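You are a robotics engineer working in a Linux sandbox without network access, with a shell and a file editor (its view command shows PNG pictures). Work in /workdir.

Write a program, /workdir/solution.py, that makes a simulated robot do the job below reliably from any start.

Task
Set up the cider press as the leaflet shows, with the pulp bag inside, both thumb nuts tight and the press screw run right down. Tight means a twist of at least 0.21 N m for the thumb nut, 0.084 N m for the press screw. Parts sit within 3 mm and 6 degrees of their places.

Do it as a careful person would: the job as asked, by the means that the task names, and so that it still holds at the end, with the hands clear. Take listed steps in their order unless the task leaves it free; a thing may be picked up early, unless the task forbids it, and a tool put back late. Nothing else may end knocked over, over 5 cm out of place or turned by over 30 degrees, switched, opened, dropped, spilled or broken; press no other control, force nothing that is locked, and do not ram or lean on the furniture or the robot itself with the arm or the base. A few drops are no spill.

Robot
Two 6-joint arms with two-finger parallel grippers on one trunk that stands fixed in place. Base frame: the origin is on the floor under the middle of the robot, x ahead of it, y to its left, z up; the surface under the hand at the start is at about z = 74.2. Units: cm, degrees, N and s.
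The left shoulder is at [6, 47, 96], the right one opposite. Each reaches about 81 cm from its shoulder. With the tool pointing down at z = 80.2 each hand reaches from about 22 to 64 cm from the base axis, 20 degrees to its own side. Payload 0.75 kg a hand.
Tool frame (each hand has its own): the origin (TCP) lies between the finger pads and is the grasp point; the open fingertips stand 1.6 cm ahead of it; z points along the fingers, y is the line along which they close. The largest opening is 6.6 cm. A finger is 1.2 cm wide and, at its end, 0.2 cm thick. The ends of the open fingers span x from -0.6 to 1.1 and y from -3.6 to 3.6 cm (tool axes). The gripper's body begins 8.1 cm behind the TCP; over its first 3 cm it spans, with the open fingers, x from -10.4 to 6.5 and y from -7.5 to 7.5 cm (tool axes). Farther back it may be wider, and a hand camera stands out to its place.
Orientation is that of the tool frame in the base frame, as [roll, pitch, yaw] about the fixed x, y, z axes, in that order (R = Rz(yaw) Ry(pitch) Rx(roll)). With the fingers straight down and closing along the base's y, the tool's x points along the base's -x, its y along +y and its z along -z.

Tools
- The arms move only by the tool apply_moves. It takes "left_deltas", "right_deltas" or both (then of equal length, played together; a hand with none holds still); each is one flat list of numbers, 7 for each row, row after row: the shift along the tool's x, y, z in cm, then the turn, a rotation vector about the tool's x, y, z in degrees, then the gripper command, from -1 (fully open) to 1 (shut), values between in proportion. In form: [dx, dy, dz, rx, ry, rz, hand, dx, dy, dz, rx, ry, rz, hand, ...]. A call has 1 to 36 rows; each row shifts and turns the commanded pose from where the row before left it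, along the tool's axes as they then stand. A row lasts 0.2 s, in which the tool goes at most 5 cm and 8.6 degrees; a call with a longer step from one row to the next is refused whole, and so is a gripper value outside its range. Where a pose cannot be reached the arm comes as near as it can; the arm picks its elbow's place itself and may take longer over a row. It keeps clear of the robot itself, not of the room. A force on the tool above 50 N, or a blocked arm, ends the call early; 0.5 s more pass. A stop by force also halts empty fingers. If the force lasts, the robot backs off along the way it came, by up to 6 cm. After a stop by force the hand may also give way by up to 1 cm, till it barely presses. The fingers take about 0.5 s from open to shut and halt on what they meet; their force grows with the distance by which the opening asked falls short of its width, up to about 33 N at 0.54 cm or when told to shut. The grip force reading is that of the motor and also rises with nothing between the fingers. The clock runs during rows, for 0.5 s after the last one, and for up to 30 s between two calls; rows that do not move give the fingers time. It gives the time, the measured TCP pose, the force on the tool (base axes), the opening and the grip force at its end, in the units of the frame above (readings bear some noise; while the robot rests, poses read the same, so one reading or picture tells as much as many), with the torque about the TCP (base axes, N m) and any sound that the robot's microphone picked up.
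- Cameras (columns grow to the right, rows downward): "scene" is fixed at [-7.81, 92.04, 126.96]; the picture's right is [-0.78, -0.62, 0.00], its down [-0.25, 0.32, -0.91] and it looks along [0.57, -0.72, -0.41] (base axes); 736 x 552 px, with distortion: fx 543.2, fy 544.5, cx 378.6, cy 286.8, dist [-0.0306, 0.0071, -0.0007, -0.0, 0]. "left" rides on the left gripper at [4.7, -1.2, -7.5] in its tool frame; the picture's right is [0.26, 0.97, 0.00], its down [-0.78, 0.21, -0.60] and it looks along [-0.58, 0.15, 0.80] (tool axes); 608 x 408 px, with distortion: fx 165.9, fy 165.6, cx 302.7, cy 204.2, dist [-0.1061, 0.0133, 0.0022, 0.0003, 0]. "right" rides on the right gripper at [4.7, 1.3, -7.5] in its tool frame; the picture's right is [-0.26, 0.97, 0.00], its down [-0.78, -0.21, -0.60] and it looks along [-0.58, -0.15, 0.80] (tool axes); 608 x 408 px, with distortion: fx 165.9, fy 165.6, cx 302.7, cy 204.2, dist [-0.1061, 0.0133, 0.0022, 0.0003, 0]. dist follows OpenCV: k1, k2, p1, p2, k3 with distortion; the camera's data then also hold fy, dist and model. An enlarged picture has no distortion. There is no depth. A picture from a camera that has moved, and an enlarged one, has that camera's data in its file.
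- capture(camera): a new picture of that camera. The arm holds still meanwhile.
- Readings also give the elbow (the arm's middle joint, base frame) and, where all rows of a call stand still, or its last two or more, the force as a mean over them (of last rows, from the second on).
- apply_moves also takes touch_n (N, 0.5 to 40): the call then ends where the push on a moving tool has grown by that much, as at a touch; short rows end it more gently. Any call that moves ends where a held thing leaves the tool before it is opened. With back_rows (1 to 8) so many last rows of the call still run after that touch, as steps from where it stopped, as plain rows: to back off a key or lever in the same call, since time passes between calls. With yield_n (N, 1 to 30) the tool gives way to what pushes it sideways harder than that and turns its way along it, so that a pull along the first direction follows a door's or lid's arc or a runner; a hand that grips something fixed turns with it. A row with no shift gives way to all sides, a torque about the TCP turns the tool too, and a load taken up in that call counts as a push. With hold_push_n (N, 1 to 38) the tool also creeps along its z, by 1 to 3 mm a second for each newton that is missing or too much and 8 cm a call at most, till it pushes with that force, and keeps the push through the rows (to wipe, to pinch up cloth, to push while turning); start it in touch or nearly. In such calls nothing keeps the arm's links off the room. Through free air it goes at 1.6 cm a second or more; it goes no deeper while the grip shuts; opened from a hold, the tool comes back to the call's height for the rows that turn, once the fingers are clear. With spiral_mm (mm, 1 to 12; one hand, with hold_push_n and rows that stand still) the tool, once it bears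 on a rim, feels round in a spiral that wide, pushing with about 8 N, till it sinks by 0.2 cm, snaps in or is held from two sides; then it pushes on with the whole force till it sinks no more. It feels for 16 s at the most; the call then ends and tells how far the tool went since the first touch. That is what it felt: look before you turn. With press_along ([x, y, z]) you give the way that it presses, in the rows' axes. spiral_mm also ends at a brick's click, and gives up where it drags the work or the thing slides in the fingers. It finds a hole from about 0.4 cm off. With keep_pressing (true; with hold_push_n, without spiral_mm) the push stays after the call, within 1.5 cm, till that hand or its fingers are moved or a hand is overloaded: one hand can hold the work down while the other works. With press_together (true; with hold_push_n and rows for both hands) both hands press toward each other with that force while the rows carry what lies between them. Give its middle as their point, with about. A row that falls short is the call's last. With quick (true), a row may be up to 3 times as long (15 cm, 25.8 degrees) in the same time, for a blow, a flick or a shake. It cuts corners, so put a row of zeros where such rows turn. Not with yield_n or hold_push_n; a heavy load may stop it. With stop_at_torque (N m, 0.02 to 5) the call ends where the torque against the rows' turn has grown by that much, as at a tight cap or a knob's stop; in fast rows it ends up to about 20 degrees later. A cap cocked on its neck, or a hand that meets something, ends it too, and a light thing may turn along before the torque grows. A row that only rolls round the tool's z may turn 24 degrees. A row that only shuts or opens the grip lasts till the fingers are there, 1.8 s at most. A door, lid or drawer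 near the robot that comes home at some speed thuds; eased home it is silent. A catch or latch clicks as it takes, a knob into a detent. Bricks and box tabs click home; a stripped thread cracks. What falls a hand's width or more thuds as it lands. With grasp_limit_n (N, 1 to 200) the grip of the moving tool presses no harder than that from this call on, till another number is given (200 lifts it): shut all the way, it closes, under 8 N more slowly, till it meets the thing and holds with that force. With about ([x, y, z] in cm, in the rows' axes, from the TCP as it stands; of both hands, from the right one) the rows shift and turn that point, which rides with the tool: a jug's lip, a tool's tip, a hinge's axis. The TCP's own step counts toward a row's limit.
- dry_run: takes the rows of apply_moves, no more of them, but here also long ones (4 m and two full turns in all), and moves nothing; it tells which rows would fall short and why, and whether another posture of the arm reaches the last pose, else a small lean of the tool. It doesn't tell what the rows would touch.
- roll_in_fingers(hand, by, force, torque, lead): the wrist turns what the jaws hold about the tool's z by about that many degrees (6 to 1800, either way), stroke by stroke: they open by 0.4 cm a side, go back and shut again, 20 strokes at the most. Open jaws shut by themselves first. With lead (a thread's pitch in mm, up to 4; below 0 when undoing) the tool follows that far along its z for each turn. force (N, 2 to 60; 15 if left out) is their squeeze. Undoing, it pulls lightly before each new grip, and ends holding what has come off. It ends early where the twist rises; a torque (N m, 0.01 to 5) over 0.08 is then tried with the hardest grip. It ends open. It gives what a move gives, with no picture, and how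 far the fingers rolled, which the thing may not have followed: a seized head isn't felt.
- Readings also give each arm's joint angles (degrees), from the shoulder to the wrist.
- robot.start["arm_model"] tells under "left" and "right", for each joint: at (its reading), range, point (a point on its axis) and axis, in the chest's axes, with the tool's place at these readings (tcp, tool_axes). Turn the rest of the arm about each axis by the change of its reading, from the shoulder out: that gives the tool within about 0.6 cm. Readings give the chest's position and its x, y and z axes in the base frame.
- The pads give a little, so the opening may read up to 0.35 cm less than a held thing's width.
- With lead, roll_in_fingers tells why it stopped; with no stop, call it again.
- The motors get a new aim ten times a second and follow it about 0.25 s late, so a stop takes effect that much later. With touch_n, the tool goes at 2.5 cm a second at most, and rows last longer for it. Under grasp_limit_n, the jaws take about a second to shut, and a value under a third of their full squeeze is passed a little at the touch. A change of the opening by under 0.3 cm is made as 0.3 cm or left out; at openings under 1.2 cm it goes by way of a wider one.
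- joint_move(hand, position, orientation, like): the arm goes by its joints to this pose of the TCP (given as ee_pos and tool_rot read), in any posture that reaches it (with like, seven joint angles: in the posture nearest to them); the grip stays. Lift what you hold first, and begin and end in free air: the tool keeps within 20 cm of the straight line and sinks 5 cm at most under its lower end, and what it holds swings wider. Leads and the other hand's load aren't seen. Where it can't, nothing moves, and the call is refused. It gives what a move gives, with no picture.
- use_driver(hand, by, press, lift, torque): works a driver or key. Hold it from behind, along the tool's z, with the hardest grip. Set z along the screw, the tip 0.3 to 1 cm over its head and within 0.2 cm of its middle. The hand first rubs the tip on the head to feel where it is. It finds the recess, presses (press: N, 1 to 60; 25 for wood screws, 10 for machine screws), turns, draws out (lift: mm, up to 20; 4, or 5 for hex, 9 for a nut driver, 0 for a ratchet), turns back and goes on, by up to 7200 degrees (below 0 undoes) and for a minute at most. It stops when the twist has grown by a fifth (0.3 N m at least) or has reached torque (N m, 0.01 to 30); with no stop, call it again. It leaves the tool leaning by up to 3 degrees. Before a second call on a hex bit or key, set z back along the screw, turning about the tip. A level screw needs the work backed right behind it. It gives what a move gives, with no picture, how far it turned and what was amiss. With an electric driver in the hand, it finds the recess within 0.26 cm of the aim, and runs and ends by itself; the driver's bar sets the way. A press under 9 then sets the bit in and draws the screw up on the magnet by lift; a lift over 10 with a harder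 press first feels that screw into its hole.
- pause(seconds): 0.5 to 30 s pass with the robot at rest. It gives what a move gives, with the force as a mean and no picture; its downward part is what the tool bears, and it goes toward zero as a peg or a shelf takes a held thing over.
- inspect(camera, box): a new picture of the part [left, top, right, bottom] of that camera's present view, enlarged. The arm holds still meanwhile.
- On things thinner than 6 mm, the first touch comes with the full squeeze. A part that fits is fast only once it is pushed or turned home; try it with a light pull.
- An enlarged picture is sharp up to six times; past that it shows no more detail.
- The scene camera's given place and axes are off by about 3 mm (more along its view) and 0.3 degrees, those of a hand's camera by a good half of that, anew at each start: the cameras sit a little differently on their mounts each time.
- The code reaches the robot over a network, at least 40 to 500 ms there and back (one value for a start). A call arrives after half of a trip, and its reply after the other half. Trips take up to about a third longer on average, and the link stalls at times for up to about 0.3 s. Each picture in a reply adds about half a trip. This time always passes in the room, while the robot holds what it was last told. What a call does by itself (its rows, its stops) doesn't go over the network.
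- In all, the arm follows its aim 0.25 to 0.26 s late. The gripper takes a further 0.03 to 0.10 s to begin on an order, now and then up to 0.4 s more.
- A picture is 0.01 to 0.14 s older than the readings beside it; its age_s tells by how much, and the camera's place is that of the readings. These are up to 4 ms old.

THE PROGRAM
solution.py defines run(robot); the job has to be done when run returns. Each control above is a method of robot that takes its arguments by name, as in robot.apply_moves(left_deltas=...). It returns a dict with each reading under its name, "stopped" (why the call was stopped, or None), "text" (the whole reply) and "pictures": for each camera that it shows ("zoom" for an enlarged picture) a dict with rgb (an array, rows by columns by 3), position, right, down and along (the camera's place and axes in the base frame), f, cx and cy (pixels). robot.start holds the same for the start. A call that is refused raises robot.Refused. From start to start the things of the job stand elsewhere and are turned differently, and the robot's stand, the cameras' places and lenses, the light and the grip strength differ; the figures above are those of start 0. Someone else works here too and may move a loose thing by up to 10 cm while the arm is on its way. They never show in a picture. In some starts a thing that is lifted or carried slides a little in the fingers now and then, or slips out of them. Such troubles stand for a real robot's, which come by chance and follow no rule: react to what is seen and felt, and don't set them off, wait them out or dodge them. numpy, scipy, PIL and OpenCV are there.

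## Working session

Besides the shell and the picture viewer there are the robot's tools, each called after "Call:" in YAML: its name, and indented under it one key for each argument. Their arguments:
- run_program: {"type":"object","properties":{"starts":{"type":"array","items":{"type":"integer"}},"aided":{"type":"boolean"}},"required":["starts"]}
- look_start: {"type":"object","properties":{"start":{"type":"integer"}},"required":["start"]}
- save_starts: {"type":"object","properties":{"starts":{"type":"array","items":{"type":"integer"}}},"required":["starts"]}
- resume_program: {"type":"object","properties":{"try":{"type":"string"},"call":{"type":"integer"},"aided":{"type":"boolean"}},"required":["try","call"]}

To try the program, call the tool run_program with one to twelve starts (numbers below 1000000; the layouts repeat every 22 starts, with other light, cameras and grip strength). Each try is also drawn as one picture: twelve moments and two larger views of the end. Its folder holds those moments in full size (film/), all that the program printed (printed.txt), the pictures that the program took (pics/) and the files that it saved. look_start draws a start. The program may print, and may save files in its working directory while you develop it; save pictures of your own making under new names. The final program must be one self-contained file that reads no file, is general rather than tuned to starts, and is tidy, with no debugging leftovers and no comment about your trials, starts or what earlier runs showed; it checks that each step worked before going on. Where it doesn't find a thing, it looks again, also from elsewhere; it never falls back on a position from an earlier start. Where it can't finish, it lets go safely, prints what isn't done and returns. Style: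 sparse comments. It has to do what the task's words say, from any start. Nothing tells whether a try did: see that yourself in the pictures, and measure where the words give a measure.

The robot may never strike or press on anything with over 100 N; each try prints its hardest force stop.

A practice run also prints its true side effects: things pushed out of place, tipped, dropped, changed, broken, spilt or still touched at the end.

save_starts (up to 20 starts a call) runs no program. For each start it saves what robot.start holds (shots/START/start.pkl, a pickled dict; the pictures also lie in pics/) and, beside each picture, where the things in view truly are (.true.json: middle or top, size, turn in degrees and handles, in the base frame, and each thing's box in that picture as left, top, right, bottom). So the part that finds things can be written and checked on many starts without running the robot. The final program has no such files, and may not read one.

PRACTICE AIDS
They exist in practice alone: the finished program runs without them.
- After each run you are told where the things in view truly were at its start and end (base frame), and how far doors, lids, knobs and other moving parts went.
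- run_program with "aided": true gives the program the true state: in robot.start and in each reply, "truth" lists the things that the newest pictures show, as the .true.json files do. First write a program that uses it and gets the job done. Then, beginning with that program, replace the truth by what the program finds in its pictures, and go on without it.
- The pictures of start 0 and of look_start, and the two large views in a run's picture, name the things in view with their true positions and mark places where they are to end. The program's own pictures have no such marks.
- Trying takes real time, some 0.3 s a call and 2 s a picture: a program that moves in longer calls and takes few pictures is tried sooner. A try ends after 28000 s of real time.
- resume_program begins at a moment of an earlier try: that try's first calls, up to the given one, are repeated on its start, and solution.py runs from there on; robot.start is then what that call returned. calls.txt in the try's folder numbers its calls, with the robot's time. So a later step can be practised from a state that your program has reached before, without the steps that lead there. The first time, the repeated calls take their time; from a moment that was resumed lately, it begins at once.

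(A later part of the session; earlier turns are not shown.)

```bash
cd /workdir && sed -n 1,330p src/i_hands.py
```

```text
class Grip:
    """A hold on a part: the point between the pads, how far ahead of the TCP it lies, and the hand's axes.

    The hand may come with a lean and a skew, which the part takes on about the pivot as the pads shut."""

    def __init__(self, point, width, tilt=0.0, ahead=0.0, way=0.0, play=1.8, lie=np.eye(3), lean=0.0, skew=0.0,
                 favour=0.0, pivot=(0, 0, 0)):
        self.point, self.width, self.ahead, self.play = point, width, ahead, play
        self.axes, pivot = lie.T @ downward(point, tilt, way)[:3, :3], shift(*pivot) @ shift(z=ahead)
        self.lean = pivot @ frame(turn([lean, 0, 0] + skew * downward(point, tilt)[2, :3])) @ inv(pivot)
        self.cost = tilt / 25 + abs(lean) / 3 + abs(skew) / 10 - favour
        self.cant = norm(turn_of(self.lean[:3, :3]))

    def hold(self, scale):
        return frame(self.axes, np.multiply(self.point, scale)) @ shift(z=-self.ahead)

    def pose(self, scale):
        return self.hold(scale) @ self.lean

    def opening(self, scale):
        return min(self.width * scale + self.play, 6.6)


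def way_back(T):
    """The way in which a hand at T best comes off what is between its pads."""
    return -T[:3, 2] if T[2, 2] > -0.52 else unit(UP - T[:3, 1] * T[2, 1])


def low_grip(y, floor, width, tilt):
    """A grip whose fingertips just clear the floor."""
    return Grip((0, y, floor + 0.25 + 0.6 * np.cos(tilt * RAD) + np.sin(tilt * RAD)), width, tilt, 1.05)


def cross_grips(rest, points, axis, width, tilts=(0, 15, 30, 45, 56)):
    """Grips from above across a limb, along this axis, of a part that rests thus."""
    return [Grip(at(inv(rest), [x, y, max(z, low_grip(0, 0, 0, tilt).point[2])]), width, tilt, 1.05,
                 heading(rest[:3, axis]) + way, 1.3 + abs(skew) / 12, rest[:3, :3], skew=skew)
            for x, y, z in at(rest, points) for tilt in tilts for way in (0, 180) for skew in about(28 * (tilt > 40), 28)]


TILTS = (0, 15, 30)
# The grips by which the left hand fits each part, and all those by which a hand can take it.
GRIPS = {"stave": [Grip((0, 0, STAVE_LENGTH - 0.3), 0.96, 15, way=180, play=2.0)],
         "hoop": [low_grip(y, 0.75, 1.65, tilt) for tilt in TILTS for y in (-5.6, 5.6)],
         "bag": [Grip((0, 0, 11 + tilt / 500), 1.9, tilt, 1.05) for tilt in (*TILTS, 42, 52)],
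         "plate": [low_grip(0, 0.85, 4.4, tilt) for tilt in TILTS],
         "beam": [low_grip(0, 0, 2.92, tilt) for tilt in TILTS]
         + [Grip((0, 0, 1.15), 2.92, ahead=1.05, play=1.2, lean=lean) for lean in (-11, 11)],
         "nut": [low_grip(0, 0.15, 2.9, 0)],
         "screw": [Grip((0, 0, 0), 2.68, ahead=0.8)]}
HANDLES = {"stave": GRIPS["stave"] + [Grip((0, 0, STAVE_LENGTH - 6.5), 0.96, 62, play=2.0, favour=6)]
           + [Grip((0, 0, STAVE_LENGTH - 0.9), width, tilt, 1.05, way, 1.3, favour=-1.5)
              for width, way in ((0.96, 0), (2.5, 90)) for tilt in (-18, 0, 18)]
           + [grip for rest, width in zip(RESTS["stave"], (2.5, 0.96))
              for grip in cross_grips(rest, [(0, 0, z) for z in (4.5, 2.6, 1.0)], 2, width)],
           "hoop": GRIPS["hoop"] + cross_grips(RESTS["hoop"][1], [(0, 6.33, 0.6)], 0, 0.25, TILTS),
           "bag": GRIPS["bag"],
           "plate": GRIPS["plate"] + [low_grip(0, 0.85, 4.4, 45)]
           + [Grip((-3.3, 0, 0.39), 0.77, 90, 1.05, 0, 6, turn([90 * k, 0, 0]), 24 * k, pivot=(0, -2.4 * k, 4.3)) for k in (-1, 1)],
           "beam": GRIPS["beam"] + [grip for rest, width in zip(RESTS["beam"], (2.92, 1.5, 2.92))
                                    for grip in cross_grips(rest, [(-7, 0, 0.75), (7, 0, 0.75)], 0, width, (25, 45))],
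           "nut": [low_grip(0, 0, 2.9, tilt) for tilt in (*TILTS, 40, 52)],
           "screw": [grip for spin in (-7, 7) for points, axis, width in (([(0, 0, z) for z in (-6, -7.5, -8.7)], 2, 1.22),
                                                                          ([(x, 0, 0) for x in (-3.1, 3.1)], 0, 0.8))
                     for grip in cross_grips(lying(85, 0, spin, 1.34), points, axis, width)]}
# Where the pads can meet on each part: the middle and half sizes of a box, the turn of their line from y, and the width.
PINCHES = {"stave": [((0, 0, 3), (1, 0, 2.7), (0, 0, 0), 0.96), ((0, 0, 3), (0, 0.45, 2.7), (0, 0, 90), 2.5)],
           "hoop": [((0, 5.6, 1.6), 0, (0, 0, 0), 1.65), ((0, 6.33, 0.4), 0, (0, 0, 0), 0.25), ((6, 0, 0.93), 0, (90, 0, 0), 1.86)],
           "bag": [((0, 0, 10.7), (0.2, 0, 0.4), (0, 0, 0), 1.9)],
           "plate": [((0, 0, 2), (0.3, 0, 0.6), (0, 0, 0), 4.4), ((3.3, 0, 0.39), (0.6, 0, 0), (90, 0, 0), 0.77)],
           "beam": [((6.5, 0, 0.75), (5, 0, 0.6), (0, 0, 0), 2.92), ((7, 0, 0.75), (4.5, 1.1, 0), (90, 0, 0), 1.5)],
           "nut": [((0, 0, 0.68), (0.2, 0, 0.65), (0, 0, 0), 2.9), ((0, 0, 0.68), (1.1, 0, 0), (90, 0, 0), 1.35)],
           "screw": [pinch for a in range(0, 180, 15) for pinch in (((0, 0, -5.7), (0, 0, 3.3), (0, 0, a), 1.22),
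                                                                    ((3.1, 0, 0), (0.7, 0, 0), (a, 0, 0), 0.8))]}


def pinch_grip(pinch, u):
    """The grip at a pinch that is given by seven numbers between -1 and 1."""
    middle, half, lie, width = pinch
    tilt, lean, skew = 200 * u[3], 28 * u[4] ** 3, 28 * u[5] ** 3
    grip = Grip(middle + half * u[:3], width, tilt, 1.05, 180 * (u[6] > 0), 1.1 + np.hypot(lean, skew) / 14, turn(lie), lean, skew)
    grip.cost = (grip.cant / 15) ** 2
    return grip


class Hands(Bench):
    def best_turn(self, arm, part, T, G, opening, rise=3.0, ignore=(), roll=None, step=0):
        """Merit of the best of the part's like turns at T, for a hand that holds it at G, and that turn."""
        best = (-1000, -1000, np.eye(4))
        ignore = [part, *ignore] + [self.bag] * (part is self.plate and self.bag.parent is self.base)
        for like in part.likes(step):
            E = T @ like @ G
            if E[2, 2] < -0.25:
                merit = self.merit(arm, E, ignore, opening) + min(arm.spare(moved(E, rise * UP)) - 5, 0)
                merit -= 0 if roll is None else abs(arm.joints_for(E)[5] - roll) / 3
                best = max(best, (merit - part.heavy * arm.strain(E), merit, like), key=lambda choice: choice[0])
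        return best[1:]

    def rate(self, arm, part, T, grip):
        return self.best_turn(arm, part, T, grip.pose(self.scale), grip.opening(self.scale), ignore=self.belief.arms)[0]

    def rate_held(self, arm, part, T, grip, rise=3.0):
        return self.best_turn(arm, part, T, grip.hold(self.scale), grip.width + 0.8, rise, self.belief.arms)[0]

    def plan_grip(self, arm, part, grips, goal=None, rise=3.0):
        """The best grip for taking the part from where it is and setting it at the goal, and the merit of taking it."""
        best = (-np.inf, -np.inf, None)
        for grip in sorted(grips, key=lambda grip: grip.cost):
            if best[0] > -1.5 - grip.cost:
                break
            G = grip.pose(self.scale)
            merit, like = self.best_turn(arm, part, part.pose(), G, grip.opening(self.scale), ignore=self.belief.arms)
            score = merit - grip.cost + 3 * min(merit + 5, 0) - part.heavy * arm.strain(part.pose() @ like @ G)
            if goal is not None and score > best[0]:
                score += self.rate_held(arm, part, goal, grip, rise)
            best = max(best, (score, merit, grip), key=lambda choice: choice[0])
        return best[1:]

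    def close_in(self, arm, T, point=(0, 0, 0), tolerance=0.1, way=UP):
        """Comes down to T in shrinking steps, until the point of the hand is over its place."""
        for k in range(7):
            if "force" in (arm.glide(T if k else moved(T, 0.6 * way), 1.0 if k else 1.5) or ""):
                raise Trouble(f"the {arm.side} hand met something")
            miss = at(T, point) - at(arm.pose(), point)
            log("close_in", miss, gap(arm.pose(), T)[3:])
            if k and norm(miss - 0.7 * way * (miss @ way)) < tolerance:
                break

    def shut_on(self, arm, part, width, cant=0):
        arm.fingers(0)
        log("grip", part.name, arm.opening, width * self.scale)
        if not -0.65 < arm.opening - width * self.scale < (0.6 if part is self.bag else 0.35) + cant / 30:
            raise Trouble(f"the {arm.side} hand missed the {part.name}")
        arm.held = min(arm.opening, width * self.scale)

    def attach(self, arm, part, grip):
        """Shuts the hand on the part, which the pads centre."""
        self.shut_on(arm, part, grip.width, grip.cant)
        G = grip.hold(self.scale)
        slip, across = gap(G, inv(part.pose()) @ arm.pose() @ inv(grip.lean)), G[:3, 1]
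        slip = np.r_[slip[:3] - across * (slip[:3] @ across), across * (slip[3:] @ across)]
        part.put(arm, inv(nudge(G, slip)), IN_HAND)

    def sight(self, arm, part, doubt=NUDGED, marks=()):
        """Checks from where the hand is that the part, and what carries it, is still there."""
        parts = [part, *marks] + [part.parent] * isinstance(part.parent, Part)
        parts[-1].doubt(doubt * [1, 1, 1, 1, 1, parts[-1].period > 0])
        shares = self.belief.observe(arm, arm.picture(part.body(), 20), parts, 0.45)
        if shares[part] < 0.45:
            lost = parts[-1] if shares[parts[-1]] < 0.45 else part
            lost.known = False
            raise Trouble(f"the {lost.name} is not where it was")

    def approach(self, arm, part, grip):
        """From where the open hand best comes to this grip."""
        T, hold = part.pose() @ grip.pose(self.scale), part.pose() @ grip.hold(self.scale)

        def clear(way):
            return min(self.clearance(arm, T, (), grip.opening(self.scale), np.outer([0.7, 1.5, 3, 5], way)), 0.3)

        return max([way_back(T if T[2, 2] > -0.52 else hold), way_back(T), -T[:3, 2], UP], key=clear)

    def pick(self, arm, part, grip):
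        G, opening = grip.pose(self.scale), grip.opening(self.scale)
        merit, like = self.best_turn(arm, part, part.pose(), G, opening)
        if merit < -12:
            raise Trouble(f"the {arm.side} hand cannot get at the {part.name}")
        part.relabel(like)
        arm.grip, way = 1 - opening / 3.3, self.approach(arm, part, grip)
        posture = arm.joints_for(part.pose() @ G)
        for back in [5 * way + 7 * UP] * (part.parent is self.rack and arm is self.right) + [5 * way]:
            self.travel(arm, arm.within(moved(part.pose() @ G, back)), posture)
            self.sight(arm, part)
        self.close_in(arm, moved(part.pose() @ G, 2.2 * way), tolerance=0.2, way=way)
        self.sight(arm, part, JOGGED)
        self.close_in(arm, part.pose() @ G, (0, 0, 1), 0.12, way)
        if arm.off(part.pose() @ G) > 0.7:
            grip.cost += 1.5
            raise Trouble(f"the {arm.side} hand does not get down to the {part.name}")
        on_table = part.parent is None and part.body()[:, 2].min() < self.table + 1.2
        self.attach(arm, part, grip)
        for reach in (49 if part.heavy else np.inf, 45, 38):
            if on_table:
                self.draw_in(arm, reach)
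            way = self.way_up(arm, arm.pose()) if on_table else UP
            lift = next((k for k in (3.5, 7, 10) if self.clearance(arm, moved(arm.pose(), k * way)) > 0.3), 13)
            T = arm.within(moved(arm.pose(), lift * way))
            arm.glide(T, 1.2)
            if not on_table or (T - arm.pose())[2, 3] < 1.6:
                break

    def draw_in(self, arm, reach):
        """Slides the load to within this reach of the shoulder, which cannot raise much at full stretch."""
        T, home = moved(arm.pose(), 0.8 * UP), flat(arm.shoulder - arm.pose()[:3, 3])
        steps = [k * bearing(heading(home) + a) for a in about(60, 15) for k in (3, 6, 9, 12, 15)] * int(norm(home) > reach + 2)
        free = [d for d in steps if arm.spare(moved(T, d)) > 3 and self.clearance(arm, T, sweep=np.linspace(0, d, 8)[1:]) > 0.6]
        if free:
            arm.glide(moved(T, min(free, key=lambda d: max(norm(home - d), reach) + 0.05 * norm(d))), 2.0)

    def let_go(self, arm, part, parent, sigma):
        ground = shift(z=self.table) if parent is None else parent.pose()
        part.put(parent, inv(ground) @ part.pose(), sigma)
        arm.fingers(arm.opening + 0.8)
        arm.glide(arm.within(moved(arm.pose(), 4 * way_back(arm.pose()))), 1.5)

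    def check_hold(self, arm, part, marks=(), points=None):
        """Looks at a held part, with the marks beside it, and follows it if it has slid in the fingers."""
        belief, T, rocks, parts = self.belief, part.local(), part is self.hoop, [part, *marks]
        part.doubt(IN_HAND * [1.2, 1, 1.4, 1 + 1.5 * rocks, 1, 1])
        x, P = belief.x, belief.P
        away = unit(part.point(z=part.level) - arm.camera()[:3, 3]) @ part.ground()[:3, :3]
        depths = [np.r_[0.45 * k * away, 0, 0, 0] for k in about(2 * (part in self.staves), 1)]
        shares = belief.best_fit(arm, arm.picture(part.body() if points is None else points, 14), parts, part.slot, depths, 1)
        if marks and max(map(shares.get, marks)) < 0.4:
            self.base.known = False
            raise Trouble("the base is not where it was")
        share = shares[part]
        if share < (0.75 if rocks else 0.62):
            first = (share + 0.08, belief.x, belief.P)
            belief.x, belief.P = x, P
            part.doubt(3 * IN_HAND)
            guesses = [gap(T, frame(turn([b, a, 0])) @ T) for a in about(40, 8) for b in about(8 * rocks, 8)]
            share = belief.best_fit(arm, arm.picture(part.body(), 45), parts, part.slot, guesses)[part]
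            log("slid", part.name, first[0] - 0.08, share, gap(T, part.local()))
            share, belief.x, belief.P = max(first, (share, belief.x, belief.P), key=lambda fit: fit[0])
        if share < 0.4:
            raise Unseen(f"the {part.name} does not show in the {part.parent.side} hand")

    def lower(self, arm, part, goal, depth, marks=(), push=0.4, foot=(0, 0, 0), roll=None, rim=0.0):
        """Lowers the held part to goal(), a seat this deep; gives how far it stayed above it.

        A shallow seat that seems to be missed is compared with its rim, which is felt that far aside."""
        def hand(height, aside=0):
            return moved(goal() @ twist @ inv(part.local()), height * UP + aside)

        def sink(height, aside=0, **options):
            arm.glide(hand(height, aside), 0.5, free=False, **options)
            return (at(part.pose(), foot) - at(goal() @ twist, foot))[2]

        def look(doubt):
            self.base.doubt(doubt * JOGGED)
            self.check_hold(arm, part, marks, np.r_[part.body(), part.body(goal())])

        for _ in range(3):
            hold = inv(part.local())
            merit, twist = self.best_turn(arm, part, goal(), hold, arm.held + 0.8, depth + 1.5, self.belief.arms, roll, 5 * bool(roll))
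            log("goal", part.name, merit)
            if merit < -14:
                raise Trouble(f"the {part.name} sits badly in the {arm.side} hand")
            self.travel(arm, arm.within(hand(depth + 2.0)))
            look(1)
            if norm(gap(hold, inv(part.local()))[3:]) < 8:
                break
        mouth, stuck = depth - 0.45 if depth else np.inf, False
        for attempt, aside in enumerate([0, 0, *circle(0.16, 4), *circle(0.3, 4) @ rz(45)]):
            self.close_in(arm, hand(depth + 1.1, aside), at(part.local(), foot), 0.3)
            look(0)
            self.close_in(arm, hand(depth + 0.4, aside), at(part.local(), foot), 0.08)
            short = sink(max(depth - 0.9, -push), aside)
            log("lower", part.name, attempt, short, depth, gap(arm.pose(), hand(short)), arm.force)
            if short < mouth:
                if short > 1.2:
                    short = sink(0.6, touch_n=12)
                if short < 1.8 and depth > 0.9 - push:
                    short = sink(-push)
                log("seated", part.name, short, gap(arm.pose(), hand(short)), arm.force)
                if short < 0.6 or stuck:
                    return short
                stuck = True
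            arm.glide(hand(depth + 1.1), 1.0)
            if rim and not attempt:
                aside = rim * arm.pose()[:3, 1]
                self.close_in(arm, hand(depth + 0.4, aside), at(part.local(), foot), 0.15)
                mouth = sink(depth - 0.9, aside) - 0.2
                log("rim", mouth + 0.2, arm.force)
                arm.glide(hand(depth + 1.1, aside), 1.0)
            elif rim and attempt < 4:
                mouth += 0.03
            look(1)
        raise Trouble(f"the {part.name} does not go in")

    def set_down(self, arm, part, spot):
        """Lays the part on the table; by touch, if it does not show in the hand."""
        goal, sure = moved(spot, self.table * UP), part.resting(spot)
        try:
            self.check_hold(arm, part)
            self.lower(arm, part, lambda: goal, 0, push=0.25)
        except Unseen:
            G, sure = inv(part.local()), False
            T = goal @ self.best_turn(arm, part, goal, G, arm.opening + 0.8)[1] @ G
            self.travel(arm, arm.within(moved(T, 9 * UP)))
            arm.glide(T, 0.5, free=False, touch_n=15)
        self.let_go(arm, part, None, ON_TABLE)
        self.lay(part, spot)
        part.known = sure
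        if sure:
            self.sight(arm, part, JOGGED)
        else:
            self.find_again(part)

    def apart(self, H, G):
        """The room between two hands that hold a part at H and G."""
        P = at(inv(H) @ G, self.left.shape(4))
        return min(solid.distance(P).min() + (solid not in BODY) for solid in BODY + OPEN_FINGERS)

    def passing(self, part):
        """The grips from which the left hand can take the part over."""
        holds = [like @ grip.pose(self.scale) for like in part.likes() for grip in GRIPS[part.name]]
        return [grip for grip in self.handles(part) if any(self.apart(grip.hold(self.scale), G) > 1.5 for G in holds)]

    def fits(self, part, grip):
        """Whether the grip touches the part with the pads alone."""
        return part.distance(at(grip.pose(self.scale), self.left.shape(grip.opening(self.scale) - 0.8)), np.eye(4)) > 0

    def handles(self, part):
        return [grip for grip in HANDLES[part.name] if grip in GRIPS[part.name] or self.fits(part, grip)]

    def usable(self, arm, part):
        return [grip for grip in self.handles(part) if self.rate(arm, part, part.pose(), grip) > -6]

    def improvised(self, arm, part):
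        """Grips for a part that lies awkwardly: the best of many random ones, and of small changes to those."""
        pinches, found = PINCHES[part.name], []
        draws = [(pinches[k % len(pinches)], RANDOM.uniform(-1, 1, 7)) for k in range(3000 // len(part.likes()) + 150)]
        for spread in (0.25, 0.15, 0.2, 0.1, 0.1, 0):
            for pinch, u in draws:
                grip = pinch_grip(pinch, u)
                if self.fits(part, grip):
```

```bash
cd /workdir && sed -n 330,600p src/i_hands.py
```

```text
                if self.fits(part, grip):
                    found.append((self.rate(arm, part, part.pose(), grip) - grip.cost, grip, pinch, u))
            found = sorted((choice for choice in found if choice[0] > -100), key=lambda choice: -choice[0])
            if not found or found[0][0] > -4:
                break
            sigma = spread * np.r_[2, 2, 2, 0.3, 1, 1, 0]
            draws = [(pinch, np.clip(RANDOM.normal(u, sigma), -1, 1)) for _, _, pinch, u in found[:8] * 10]
        log("improvised", arm.side, [round(float(f[0]), 1) for f in found[:5]], len(found))
        return [grip for score, grip, _, _ in found if score > max(min(found[0][0] - 2, -6), -12)]

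    def meeting(self, part):
        """Where both hands have room to hold the part that is in the right one, its like turn and the left's grip."""
        left, right = self.left, self.right
        holds = [(min(self.apart(inv(part.local() @ like), grip.pose(self.scale)) - 2, 0), like, grip)
                 for grip in GRIPS[part.name] for like in part.likes()]
        edge, choices, best = self.inland(), [], (-30, None)
        for room, like, grip in sorted(holds, key=lambda hold: -hold[0])[:4]:
            H, G = inv(part.local() @ like), grip.pose(self.scale)
            for lean, x, y, way in product((0, 15, 30, 50, 70, 90), (25, 30, 35), (-3, 3), (75, 100)):
                R = rz(way) @ turn([0, lean, 0]) @ rz(-heading(H[:3, 2]))
                T = frame(R, [x, y, self.table + 30] - R @ G[:3, 3])
                spare = min(room, left.spare(T @ G @ shift(z=-6)) - 4, right.spare(T @ H @ shift(z=-7)))
                swing = angle(part.pose()[:3, :3] @ like[:3, 2], T[:3, 2])
                choices.append((10 * spare - swing / 30 + 0.2 * min(edge[cells(T[:3, 3])] - 12, 0), T, like, grip, H, G))
        for merit, T, like, grip, H, G in sorted(choices, key=lambda choice: -choice[0]):
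            if merit > best[0]:
                merit += self.merit(right, T @ H, [left]) + self.merit(left, T @ G, [right, part])
                best = max(best, (merit, (T, like, grip)), key=lambda choice: choice[0])
        if best[1] is None:
            raise Trouble(f"the {part.name} cannot be handed over")
        return best[1]

    def hand_over(self, part):
        """The right hand holds the part at a place between the arms, and the left grips it there."""
        left, right = self.left, self.right
        place, like, grip = self.meeting(part)
        part.relabel(like)
        G, left.grip = grip.pose(self.scale), 1 - grip.opening(self.scale) / 3.3
        self.park(left, 16 if part.name in ("stave", "screw") else 35)
        self.travel(right, place @ inv(part.local()))
        self.travel(left, part.pose() @ G @ shift(z=-5.5))
        part.doubt(IN_HAND * 1.7)
        for back in (2.6, 0):
            self.check_hold(left, part)
            T = part.pose() @ G @ shift(z=-back)
            self.close_in(left, T, tolerance=0.3 if back else 0.12, way=UP if T[2, 2] < -0.8 else -T[:3, 2])
        self.attach(left, part, grip)
        right.fingers(right.held + 2.2)
        right.glide(right.pose() @ shift(z=-7))
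        self.travel(right, max((moved(right.pose(), [0, -10, z]) for z in (0, 4, 8)), key=lambda T: min(self.clearance(right, T), 3)))

    def places(self, part, lie, user, reach, barred):
        """Turns and shifts that take the part, lying thus, to free places within this much of the user's reach."""
        others = np.concatenate([p.body() for p in self.belief.known if p is not part])
        room = np.minimum(np.minimum(distances(others) - 2.2, barred - 2.5), self.inland() - 2) - 2 * (not part.resting(lie))
        grid, away, choices, found = np.mgrid[24:70, -55:65, 0:1].reshape(3, -1).T, distances(part.body()), [], []
        spare = np.array([user.stretch(p + (self.table + 3) * UP) for p in grid])
        for a in range(0, 360, 360 if lie[2, 2] ** 2 > 0.999 and not part.period else 30):
            T = frame(rz(heading(part.pose()[:3, 0]) + a))
            T = moved(T, -flat(part.body(T @ lie).mean(0)))
            under = cells(grid[:, None] + part.body(T @ lie))
            least = room[under].min(1)
            cost = away[under].max(1) - 3 * np.minimum(least, 2.5) - 1.2 * np.minimum(spare, 4)
            good = (least >= 0) & (spare > 1 - reach) & (spare < 30)
            choices += [(c, a % 180 if lie[2, 2] > 0.999 else a, p, T) for c, p in zip(cost[good], grid[good])]
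        for _, a, p, T in sorted(choices, key=lambda choice: choice[0]):
            if len(found) < 40 and all(a != b or norm(p - q) > 2.5 + len(found) // 20 * 4 for b, q in found):
                found.append((a, p))
                yield moved(T, p)

    def steepest(self, part, rest, grip):
        """The pose of the hand, as near to straight down as can be, that has this grip on the resting part."""
        return min((rest @ like @ grip.hold(self.scale) for like in part.likes()), key=lambda E: E[2, 2])

    def ways_down(self, part, rest, movers, most):
        """Poses from which the part comes to this rest, with who can hold it so: the rest itself, then tipped ones."""
        yield rest, {arm: [grip for grip in grips if self.steepest(part, rest, grip)[2, 2] < -0.34] for arm, grips in movers.items()}
        ways = []
        for arm, grips in movers.items():
            for grip, tilt in product(grips, (63, 50)):
                E = self.steepest(part, rest, grip)
                tip = max(angle(E[:3, 2], -UP) - tilt, 0)
                R = frame(turn(tip * unit(np.cross(UP, E[:3, 2]))))
                low = part.body(R @ rest)[:, 2].min()
                drop = max(low - at(R @ E, arm.shape(grip.width * self.scale + 0.8))[:, 2].min() + 0.1, 0)
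                if 0 < tip + 15 * drop < most:
                    ways.append((tip + 15 * drop + 5 * grip.cant / 15, (arm, tilt), moved(R @ rest, (drop - low) * UP), {arm: [grip]}))
        ways.sort(key=lambda way: way[0])
        for k, (_, kind, lie, able) in enumerate(ways):
            if all(kind != way[1] for way in ways[:k]):
                yield lie, able

    def spot_for(self, part, user, wanted, barred=np.inf, movers=None, most=0):
        """An arm and its grips to lay the part on a free place from which the user takes it by a wanted grip, and that place."""
        movers = movers or {arm: self.usable(arm, part) for arm in (user, self.other(user))}
        for rest in part.rests():
            takes = [grip for grip in wanted if (self.steepest(part, rest, grip) @ grip.lean)[2, 2] < -0.4]
            for lie, able in self.ways_down(part, rest, movers, most) if takes else ():
                reach = max(angle(self.steepest(part, rest, grip)[:3, 2], -UP) for grip in takes) / 4
                for T in self.places(part, lie, user, reach, barred) if any(able.values()) else ():
                    goal = moved(T, self.table * UP)
                    for arm, grips in able.items():
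                        if (any(self.rate_held(arm, part, goal @ lie, grip) > -4.5 for grip in grips)
                                and any(self.rate(user, part, goal @ rest, grip) > -4.5 for grip in takes)):
                            return arm, part, T @ lie, grips
        return None

    def better_spot(self, part, movers):
        """A move that brings the part nearer to the left hand's grip on it, or at least into the open."""
        aims = [(self.left, GRIPS[part.name], 45), (self.right, self.passing(part), 45)]
        aims += [(arm, self.handles(part), most) for most in (45, 100) for arm in self.belief.arms[::-1 if part is self.screw else 1]]
        for user, wanted, most in aims if any(movers.values()) else ():
            move = self.spot_for(part, user, wanted, movers=movers, most=most)
            if move:
                return move
        return None

    def shift_part(self, arm, part, spot, grips):
        self.park(self.other(arm))
        if part.parent is not arm:
            self.pick(arm, part, self.plan_grip(arm, part, grips, moved(spot, self.table * UP))[1])
        self.set_down(arm, part, spot)

    def fetch(self, part, goal, rise=3.0):
        """Gets the part into the left hand: at once, from the right hand, or after laying it in a better place."""
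        left, right, wanted = self.left, self.right, GRIPS[part.name]
        for _ in range(6):
            if not part.known:
                self.find_again(part)
            if part.parent is right:
                self.hand_over(part)
            if part.parent is left:
                return
            arm, (merit, grip) = left, self.plan_grip(left, part, wanted, goal, rise)
            passing = self.passing(part) if merit < -5.5 else []
            other = self.plan_grip(right, part, passing)
            if other[0] > merit:
                arm, (merit, grip) = right, other
            move = merit < -5.5 and (self.better_spot(part, {a: self.usable(a, part) for a in (left, right)})
                                     or self.better_spot(part, {a: self.improvised(a, part) for a in (left, right)}))
            log("fetch", part.name, arm.side, merit, bool(move))
            if move:
                self.shift_part(*move)
            elif merit > -12:
                self.park(self.other(arm), 16 if arm is right and part.point()[1] < -12 else 35)
                self.pick(arm, part, grip)
            else:
                break
        raise Trouble(f"no hand can get at the {part.name}")

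    def towed(self, hitch, way):
        """The base's poses, centimetre by centimetre, while its ring is drawn along a line at this bearing."""
        front, back = (flat(self.base.point(*r * bearing(hitch))) for r in (RING, -RING))
        for _ in range(36):
            along = unit(front - back) * RING * self.scale
            yield frame(rz(heading(along) - hitch), front - along + self.table * UP)
            front, back = front + bearing(way), front - 2 * along

    def ring_hold(self, T, hitch, flip):
        """The left hand on the ring of a base at T, leaning as far as its reach demands."""
        tip = at(T, (RING * bearing(hitch) + 3.0 * UP) * self.scale)
        for lean in range(0, 36, 2):
            R = turn(lean * bearing(heading(tip - self.left.shoulder) - 90)) @ T[:3, :3]
            E = frame(R, tip) @ downward((0, 0, 1.65), 0, hitch + flip)
            if self.left.spare(moved(E, 3 * UP)) > 6:
                break
        return E

    def tows(self, lack):
        """Ways to draw the base until nothing lacks, the cheapest first, with the parts that must make way."""
        costs = {self.plate: 1.5, self.hoop: 2, self.beam: 2, self.bag: 2, **dict.fromkeys(self.nuts, 1)}
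        things = [p for p in self.aboard(None) if p is not self.base]
        home, now, found = heading(self.left.shoulder - self.base.point()), distances(self.base.body()), []
        for hitch in (-126, -90, -54, 54, 90, 126):
            facing = heading(self.base.pose()[:3, 0]) + hitch
            for way in facing + np.arange(-50, 51, 10) if abs(wrap(facing - home)) < 75 else ():
                track = list(self.towed(hitch, way))
                end = next((k for k, T in enumerate(track) if lack(T) < -0.8), None)
                if not end:
                    continue
                swept = np.concatenate([self.base.body(T) for T in track[1:end + 1]])
                lane = distances(swept)
                blockers = [p for p in things if lane[cells(p.body())].min() < min(2.2, now[cells(p.body())].min())]
                cost = end / 15 + abs(way - facing) / 40 + 0.3 * max(15 - self.inland()[cells(track[end][:3, 3])], 0)
                if self.top[cells(swept[swept[:, 2] < self.table + 1])].mean() > 0.995 and all(p in costs for p in blockers):
                    found += [(cost + sum(costs[p] for p in moving), hitch, track[:end + 1], moving, swept)
                              for moving in (blockers, blockers + [self.bag])[:1 + (self.bag in set(things) - set(blockers))]]
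        return sorted(found, key=lambda tow: tow[0])

    def plan_tow(self, lack):
        left, base = self.left, self.base
        aboard = [base, self.right] + self.aboard(base)
        for _, hitch, track, blockers, swept in self.tows(lack):
            choices = []
            for flip in (-90, 90):
                poses = [self.ring_hold(T, hitch, flip) for T in track[::3] + track[-1:]]
                own = min(base.distance(at(E, BODY_CLOUD), T) for E, T in zip(poses, track[::3] + track[-1:]))
                choices.append((min(self.merit(left, E, aboard + blockers, 3.2) for E in poses) + 20 * min(own - 1.2, 0),
                                flip, np.concatenate([at(E, BODY_CLOUD) for E in poses])))
            merit, flip, hand = max(choices, key=lambda choice: choice[0])
            if merit < -5:
                continue
            moves, places = [], {part: part.start for part in blockers}
            for part in sorted(blockers, key=lambda p: -np.ptp(p.points[:, :2])):
                barred = np.r_[swept, hand[hand[:, 2] < part.body()[:, 2].max() + 2.5], right_of(0)]
                move = self.spot_for(part, left, GRIPS[part.name], distances(barred))
                if move is None:
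                    break
                moves.append(move)
                part.start = move[2]
            for part, start in places.items():
                part.start = start
            if len(moves) == len(blockers):
                return hitch, flip, track, moves
        return None

    def draw(self, hitch, flip, track):
        """Draws the base along the track by its ring, with as much force as it turns out to need."""
        left, base = self.left, self.base
        poses = [self.ring_hold(T, hitch, flip) for T in track]
        way, pull, press, done = unit(flat(gap(poses[0], poses[-1]))), 18.0, 4.0, 0
        for end in (*range(1, len(poses) - 1, 2), len(poses) - 1):
            force = pull * way - (press + 0.5 * pull * np.tan(angle(poses[end][:3, 2], -UP) * RAD)) * UP
            stopped = left.follow([left.pulling(E, force) for E in poses[done:end + 1]], free=False)
            lag, rise = gap(left.pose(), poses[end])[:3] @ np.c_[way, -UP]
            log("towed", end, pull, lag, left.force, left.opening, gap(left.pose(), poses[end])[2:])
            pull, press, done = np.clip(pull + 12 * lag, 0, 42), np.clip(press + 8 * rise, 0, 16), end
            if stopped or lag > 3:
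                break
        base.put(None, moved(track[done], -self.table * UP), [1.5, 1.5, 0.1, 0.2, 0.2, 5])
        left.glide(left.pose(), 1.0, free=False)
        return track[:done + 1]

    def tow(self, lack):
        """Draws the base toward the left arm until lack(its pose) is gone."""
        left, base = self.left, self.base
        for _ in range(12):
            plan = lack(base.pose()) > 0.5 and (self.plan_tow(lack) or self.plan_tow(lambda T: lack(T) - 0.6 * lack(base.pose())))
            if not plan:
                break
            hitch, flip, track, moves = plan
            log("tow", hitch, len(track), track[-1][:3, 3], flip, [(m[0].side, m[1].name, m[2][:2, 3]) for m in moves])
            for move in moves:
                self.shift_part(*move)
            self.park(self.right)
            left.fingers(3.2)
            self.travel(left, self.viewpoint(left, base))
            self.sight(left, base)
            if norm(base.point() - track[0][:3, 3]) > 1.5:
                continue
            self.travel(left, moved(self.ring_hold(base.pose(), hitch, flip), 3.5 * UP))
            self.sight(left, base)
            self.close_in(left, moved(self.ring_hold(base.pose(), hitch, flip), 2.3 * UP), tolerance=0.2)
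            self.close_in(left, self.ring_hold(base.pose(), hitch, flip), tolerance=0.25)
            left.fingers(0)
            log("rim", left.opening)
            track = self.draw(hitch, flip, track)
            left.fingers(3.2)
            left.glide(left.within(moved(left.pose(), 4 * UP)), 1.5)
            left.glide(left.within(moved(left.pose(), 15 * UP)))
            self.travel(left, self.viewpoint(left, base))
            guesses = [gap(track[-1], T @ frame(rz(a))) for T in track[::-3] for a in about(16, 8)]
            self.belief.best_fit(left, left.picture(np.r_[base.body(), base.body(track[0])], 10), [base], base.slot, guesses)
            self.sight(left, base, JOGGED)
            log("base at", base.point(), heading(base.pose()[:3, 0]), heading(track[-1][:3, 0]), lack(base.pose()))
        if lack(base.pose()) > 2:
            raise Trouble("the base does not come within reach")
```

View /workdir/runs/027_start18/film.png

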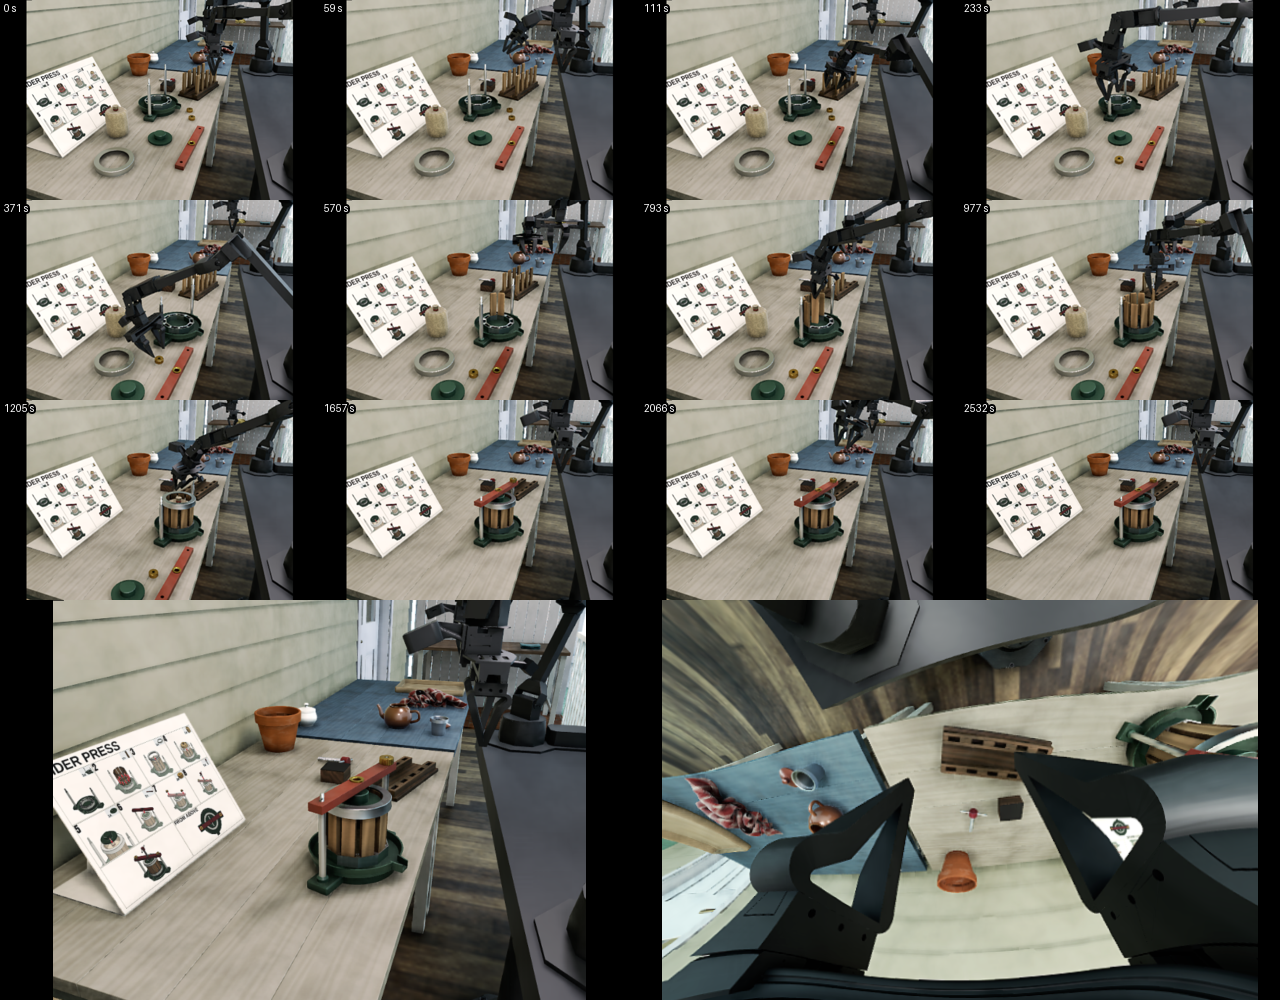

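```bash
cd /workdir && cat src/f_arm.py
```

```text
# ---------------------------------------------------------------- arms

class Arm:
    """Joints, as read: waist, shoulder, elbow, forearm, wrist, roll. Poses are true ones, as far as known."""

    OFFSETS = [1.0, 0.7, 0.8, 2.5, 2.5, 5.0]
    FLEX = [0.04, 0.08, 0.08, 0.12, 0.16, 0.2]
    MOUNT = [0.17] * 3 + [0.2] * 3
    FOOT = [0.35] * 3 + [0.4, 0.4, 0]
    PLAY = np.array([0.2, 0.75, 0.45, 0.15, 0.25, 0.18])
    SAG = np.array([0, -0.45, 0.05, 0, 0, 0])
    GIVE = np.array([0.6, 0.12, 0.24, 0.6, 0.47, 0])

    def __init__(self, robot, belief, side):
        self.robot, self.belief, self.side = robot, belief, side
        model = robot.start["arm_model"][side]
        self.limits = np.delete(model["range"], 2, 0) + np.outer([2, 0, 2, 2, 2, 2], [1, -1])
        shoulder, elbow, wrist = (np.array(model["point"][k]) for k in (1, 3, 5))
        self.shoulder = shoulder + robot.start["chest position"]
        self.links = norm(elbow - shoulder), norm(wrist - elbow), norm(model["tcp"] - wrist)
        self.bend = model["at"][3] - angle(elbow - shoulder, wrist - elbow)
        self.offsets, self.flex, self.mount, self.foot = map(belief.grow, (self.OFFSETS, self.FLEX, self.MOUNT, self.FOOT))
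        self.play = self.PLAY
        self.read(robot.start)
        self.command, self.way, self.grip, self.held = self.q + self.SAG, np.zeros(6), -1.0, 0.0
        self.wide = View(robot.start["pictures"][side])
        self.lens = inv(self.fk(self.q)) @ self.wide.T
        self.senses = np.sign((np.delete(model["axis"], 2, 0) * self.chain(self.q)[2]).sum(1))
        belief.arms.append(self)

    def chain(self, q):
        upper = rz(q[0]) @ turn([0, q[1] + self.bend, 0])
        fore = upper @ turn([0, q[2] - self.bend, 0]) @ rz(q[3])
        R = fore @ turn([0, q[4], 0]) @ rz(q[5])
        elbow = self.shoulder + self.links[0] * upper[:, 2]
        wrist = elbow + self.links[1] * fore[:, 2]
        return (frame(R, wrist + self.links[2] * R[:, 2]), np.array([self.shoulder] * 2 + [elbow] + [wrist] * 3),
                np.array([UP, upper[:, 1], upper[:, 1], fore[:, 2], fore[:, 1], R[:, 2]]))

    def fk(self, q):
        return self.chain(q)[0]

    def ik(self, T, flipped):
        a, b, c = self.links
        w = T[:3, 3] - c * T[:3, 2] - self.shoulder
        fold = np.arccos(np.clip((w @ w - a * a - b * b) / (2 * a * b), -1, 1))
        lean = angle(w, UP) - np.arctan2(b * np.sin(fold), a + b * np.cos(fold)) / RAD
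        R = (rz(heading(w)) @ turn([0, lean + fold / RAD, 0])).T @ T[:3, :3]
        sign = -1 if flipped else 1
        return np.array([heading(w), lean - self.bend, fold / RAD + self.bend,
                         heading(sign * R[:, 2]), sign * angle(R[:, 2], UP), heading(sign * R[2] * [-1, 1, 0])])

    def error(self):
        return self.belief.x[self.offsets] + self.belief.x[self.flex]

    def seat(self):
        return nudge(shift(*self.shoulder), self.belief.x[self.foot]) @ shift(*-self.shoulder)

    def joints_for(self, T, like=None):
        """Joint angles in the posture of like, as far as the joints go, or else in the posture that leaves more room."""
        def solution(flipped):
            return wrap(self.ik(inv(self.seat()) @ T, flipped) - self.error())

        if like is not None:
            return np.clip(like + wrap(solution(like[4] < 0) - like), *(self.limits + [0.5, -0.5]).T)
        return max(map(solution, (False, True)), key=lambda q: min(self.room(q) - 10 * (q[4] < 0), 20) + 6 * (q[4] * self.q[4] > 0))

    def room(self, q, wrist=12):
        """Degrees to spare before a joint's end, the straight elbow or the straight wrist."""
        return min((q - self.limits[:, 0]).min(), (self.limits[:, 1] - q).min(), q[2] - self.bend - 16, abs(q[4]) - wrist)

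    def pose(self, q=None):
        return self.seat() @ self.fk((self.q if q is None else q) + self.error())

    def twist(self):
        _, points, hinges = self.chain(self.q + self.error())
        J = np.zeros((6, len(self.belief.x)))
        J[:, self.offsets] = J[:, self.flex] = np.c_[np.cross(points, hinges) * RAD, hinges].T
        J[:, self.foot] = twists(np.eye(3), self.shoulder)
        return J

    def camera(self):
        return self.pose() @ nudge(self.lens, self.belief.x[self.mount])

    def camera_twist(self):
        J = self.twist()
        J[:, self.mount] = twists(self.pose()[:3, :3], self.camera()[:3, 3])
        return J

    def read(self, reply):
        side = self.side
        R = Rotation.from_euler("xyz", reply[side + "_tool_rot"], degrees=True).as_matrix()
        self.q = self.ik(frame(R, reply[side + "_ee_pos"]), reply[side + "_joint angles"][5] < 0)
        self.opening, self.force = reply[side + "_opening"], np.array(reply[side + "_wrist_force"])
        self.torque = -float(R[:, 2] @ reply[side + "_moment"])

    def call(self, control, **arguments):
        before = self.q
        reply = getattr(self.robot, control)(**arguments)
        for arm in self.belief.arms:
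            arm.read(reply)
        self.belief.fade(self.flex, 0.99 * np.exp(-norm(self.q - before) / 60), self.FLEX)
        if reply["stopped"] or "out of reach" in reply["text"]:
            reply["stopped"] = reply["stopped"] or "out of reach"
            self.lose_command()
        for arm in self.belief.arms:
            for part in arm.load():
                if arm.grip > 0.99 and arm.opening < 0.6 * arm.held:
                    part.put(None, shift(z=-self.belief.table) @ part.pose(), np.zeros(6))
                    part.known = False
                    raise Dropped(f"the {part.name} slipped from the {arm.side} hand")
        return reply

    def picture(self, points=None, margin=0.0):
        """A picture, enlarged around the points if there are any."""
        if points is None:
            shot = self.robot.capture(camera=self.side)["pictures"][self.side]
        else:
            self.wide.T = self.camera()
            uv, size = self.wide.project(points), self.wide.size
            low, high = np.clip(uv.min(0) - margin, 0, size), np.clip(uv.max(0) + margin, 0, size)
            half = size / 2 * np.clip(((high - low) / size).max(), 0.17, 1)
            middle = np.clip((low + high) / 2, half, size - half)
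            box = [int(v) for v in np.r_[middle - half, middle + half]]
            shot = self.robot.inspect(camera=self.side, box=box)["pictures"]["zoom"]
        view = View(shot)
        self.q = self.ik(view.T @ inv(self.lens), self.q[4] < 0)
        view.T = self.camera()
        return view

    def rows(self, command):
        A, B = self.fk(self.command), self.fk(command)
        step = inv(A) @ B
        n = int(max(norm(step[:3, 3]) / 4.8, norm(turn_of(step[:3, :3])) / 8.3)) + 1
        if n > 1:
            return [v for c in np.linspace(self.command, command, n + 1)[1:] for v in self.rows(c)]
        self.command = command
        return [float(v) for v in (*step[:3, 3], *turn_of(step[:3, :3]), self.grip)]

    def follow(self, path, free=True, **options):
        """Runs through joint angles, each command leading by the joint's friction."""
        for k in range(1, len(path)):
            if path[k][4] * path[0][4] < 0:
                return self.follow(path[:k]) or self.flip(path[k]) or self.follow(path[k:])
        rows, held, first = [], self.q.copy(), self.way.copy()
        for q in path:
            moves = np.abs(q - held) > np.where((q - held) * self.way > 0, 0, 0.06)
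            way = np.where(moves, np.sign(q - held), self.way)
            turns = way != self.way
            if (self.play * turns).max() > 0.3 and norm(q - held) < 2:
                rows += self.rows(np.where(turns, held + self.SAG + 0.8 * way * self.play, self.command))
            self.way, held = way, np.where(moves, q, held)
            rows += self.rows(np.where(moves, q + self.SAG + way * self.play, self.command))
        start, reply = self.q, None
        for k in range(0, len(rows), 7 * 36):
            reply = self.call("apply_moves", **{self.side + "_deltas": rows[k:k + 7 * 36]}, **options)
            if reply["stopped"]:
                return reply["stopped"]
        if free:
            travel = np.abs(self.q - start)
            over = np.clip((self.q - held) * self.way, -0.3, 0.3) * (first * self.way < 0) * (travel < 8)
            self.play = np.clip(self.play - 0.05 * over, 0.6 * self.PLAY, 1.7 * self.PLAY)
            lead = np.clip(self.command - self.q - self.SAG, -self.play, self.play)
            lead = np.where((self.q - start) * self.way > 0.3, self.way * self.play, lead)
            self.command = self.command + np.minimum(0.6 + travel / 20, 1) * (self.q + self.SAG + lead - self.command)
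        return None

    def flip(self, q):
        """Bends the wrist the other way; rows cannot lead it through its straight position."""
        T, self.command = self.fk(q + self.SAG), q + self.SAG
        return self.call("joint_move", hand=self.side, position=T[:3, 3].tolist(), like=np.insert(q * self.senses, 2, 0).tolist(),
                         orientation=Rotation.from_matrix(T[:3, :3]).as_euler("xyz", degrees=True).tolist())["stopped"]

    def lose_command(self):
        self.command, self.way = self.q + self.SAG, np.zeros(6)

    def eased(self, length):
        """Shares of a way that takes this many rows at full speed, with a soft start and end."""
        length *= 1 + 1.5 * any(part.heavy for part in self.load())
        n = int(np.ceil(length + min(2.5 * np.sqrt(length), 2.5)))
        speed = np.minimum(np.minimum(np.arange(1, n + 1) / 2, np.arange(n, 0, -1) / 3.5), 1)
        return np.cumsum(speed) / speed.sum()

    def line(self, T, speed=3.0, start=None):
        start = self.q if start is None else start
        A = self.pose(start)
        d = gap(A, T)
        return [self.joints_for(nudge(A, t * d), start) for t in self.eased(max(norm(d[:3]), norm(d[3:]) / 2, 1e-3) / speed)]

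    def arc(self, q, start=None):
        start = self.q if start is None else start
        if start[4] * q[4] < 0:
            a, b = (start + np.clip((abs(start[4]) + side) / abs(q[4] - start[4]), 0, 1) * (q - start) for side in (-9, 9))
            return self.arc(a, start) + [b] + self.arc(q, b)
        poses = [self.fk(start + t * (q - start)) for t in np.linspace(0, 1, 6)]
        steps = np.array([gap(A, B) for A, B in zip(poses, poses[1:])])
        length = 5 * max(np.linalg.norm(steps[:, :3], axis=1).max() / 4, np.linalg.norm(steps[:, 3:], axis=1).max() / 7.5)
        return [start + t * (q - start) for t in self.eased(max(length, 1e-3))]

    def glide(self, T, speed=3.0, **options):
        path = self.line(T, speed)
        if np.abs(np.diff([self.q] + path, axis=0)).max() > 60:
            raise Trouble(f"the {self.side} wrist cannot follow")
        return self.follow(path, **options)

    def pulling(self, T, force):
        """The joint angles to ask for so that the hand stands at T while it exerts this force."""
        q = self.joints_for(T)
        tool, points, hinges = self.chain(q)
        return q + self.GIVE * (np.cross(tool[:3, 3] - points, force) * hinges).sum(1) / 100

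    def off(self, T):
        d = gap(self.pose(), T)
        return norm(d[:3]) + 0.1 * norm(d[3:])

    def fingers(self, opening, squeeze=200):
        self.grip = float(np.clip(1 - opening / 3.3, -1, 1))
        self.call("apply_moves", **{self.side + "_deltas": [0] * 6 + [self.grip]}, grasp_limit_n=squeeze)

    def roll(self, to, step=23.5, **options):
        """Turns the last joint alone; tells whether it was stopped."""
        by = to - self.command[5]
        n = int(abs(by) / step) + 1
        self.command, self.way[5] = np.r_[self.command[:5], to], np.sign(by)
        rows = [0, 0, 0, 0, 0, float(by / n), self.grip] * n
        return bool(self.call("apply_moves", **{self.side + "_deltas": rows}, **options)["stopped"])

    def spare(self, T):
        return self.room(self.joints_for(T))

    def strain(self, T):
        """A cost for holding a heavy load with the wrist far out."""
        return 0.4 * max(norm(flat(at(T, [0, 0, -self.links[2]]) - self.shoulder)) - 34, 0)

    def stretch(self, point):
        """Centimetres to spare with the hand straight down at this point."""
        return 0.962 * sum(self.links[:2]) - norm(point + self.links[2] * UP - self.shoulder)

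    def within(self, T):
        """The pose, drawn toward the shoulder as far as it takes to reach it."""
        inward = unit(flat(self.shoulder - T[:3, 3]))
        for _ in range(25):
            if self.joints_for(T)[2] - self.bend > 20:
                break
            T = moved(T, inward)
        return T

    def aimed(self, point, tilt, swerve=0.0, roll=0.0):
        """The hand's axes for pointing down at a point, tilted away from the shoulder."""
        return rz(heading(point - self.shoulder) + swerve) @ turn([0, 180 - tilt, 0]) @ rz(swerve + roll)

    def lookout(self, point, distance, tilt=0.0, swerve=0.0, roll=0.0):
        """A pose within reach from which the camera sees the point along the fingers."""
        for more in range(0, 50, 5):
            R = self.aimed(point, tilt + more, swerve, roll)
            T = frame(R, point - distance * R[:, 2] - R @ self.lens[:3, 3])
            if self.spare(T) > 5:
                break
        return self.within(T)

    def load(self):
        return [part for part in self.belief.known if part.parent is self]

    def jaws(self):
        return finger_solids(self.opening + 0.14 * (self.grip > 0.99))

    def shape(self, opening=None):
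        """Points of the hand and, unless an opening is given, of what it holds; in its own frame."""
        spread = [0, (self.opening if opening is None else opening) / 2, 0]
        return np.concatenate([FINGER_CLOUD + spread, (FINGER_CLOUD + spread) * [1, -1, 1], BODY_CLOUD]
                              + [part.body(part.local()) for part in self.load() if opening is None])

    def distance(self, P):
        T, points, hinges = self.chain(self.q + self.error())
        P = at(inv(self.seat()), P)
        along = np.clip((P - points[2]) @ hinges[3], 0, self.links[1])
        forearm = np.linalg.norm(P - points[2] - along[:, None] * hinges[3], axis=1).min() - 4
        local = at(inv(T), P)
        return min(forearm, *(solid.distance(local).min() for solid in self.jaws() + BODY))
```

```bash
cd /workdir && cat dev/mont.py; cd runs/027_start18; awk '$2>1340 && $2<1660 && ($4=="inspect"||$4=="capture"){printf "%s:%s ", $1,$2}' calls.txt; ls pics | sort -n | sed -n '400,410p'; ls film
```

```text
import sys,cv2,numpy as np,glob,os
def mont(files,out,cols=2,w=608):
    ims=[]
    for f in files:
        im=cv2.imread(f) if isinstance(f,str) else f
        h=int(w*408/608)
        s=min(w/im.shape[1],h/im.shape[0]);im=cv2.resize(im,None,fx=s,fy=s,interpolation=cv2.INTER_AREA)
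        c=np.zeros((h,w,3),np.uint8);c[:im.shape[0],:im.shape[1]]=im[:h,:w]
        if isinstance(f,str): cv2.putText(c,os.path.basename(f)[:-4],(4,h-6),0,.5,(0,255,255),1)
        ims.append(c)
    while len(ims)%cols: ims.append(np.zeros_like(ims[0]))
    cv2.imwrite(out,np.vstack([np.hstack(ims[i:i+cols]) for i in range(0,len(ims),cols)]))
if __name__=='__main__':
    a=sys.argv[1:];cols=int(a[0]);w=int(a[1]);mont(a[2:],'/workdir/tmp/a.png',cols,w)
812:1353.7 823:1374.0 832:1391.3 841:1408.9 850:1426.9 868:1447.7 870:1456.4 873:1465.1 875:1468.7 877:1472.7 879:1476.9 881:1480.8 884:1494.7 886:1497.9 888:1500.3 890:1503.0 893:1507.1 895:1509.9 897:1512.4 899:1515.2 901:1520.1 903:1521.9 905:1523.7 907:1528.8 909:1532.5 911:1535.5 913:1550.9 915:1552.5 917:1557.5 921:1573.8 924:1579.8 926:1583.7 928:1591.5 930:1594.0 932:1596.4 934:1599.1 937:1605.2 939:1608.1 941:1610.5 943:1613.1 945:1617.9 947:1619.7 949:1624.5 951:1628.4 954:1646.3 956:1648.1 931_zoom.png
934_zoom.json
934_zoom.png
936_zoom.json
936_zoom.png
938_zoom.json
938_zoom.png
940_zoom.json
940_zoom.png
942_zoom.json
942_zoom.png
00_0s.png
01_59s.png
02_111s.png
03_233s.png
04_371s.png
05_570s.png
06_793s.png
07_977s.png
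08_1205s.png
09_1657s.png
10_2066s.png
11_2532s.png
```

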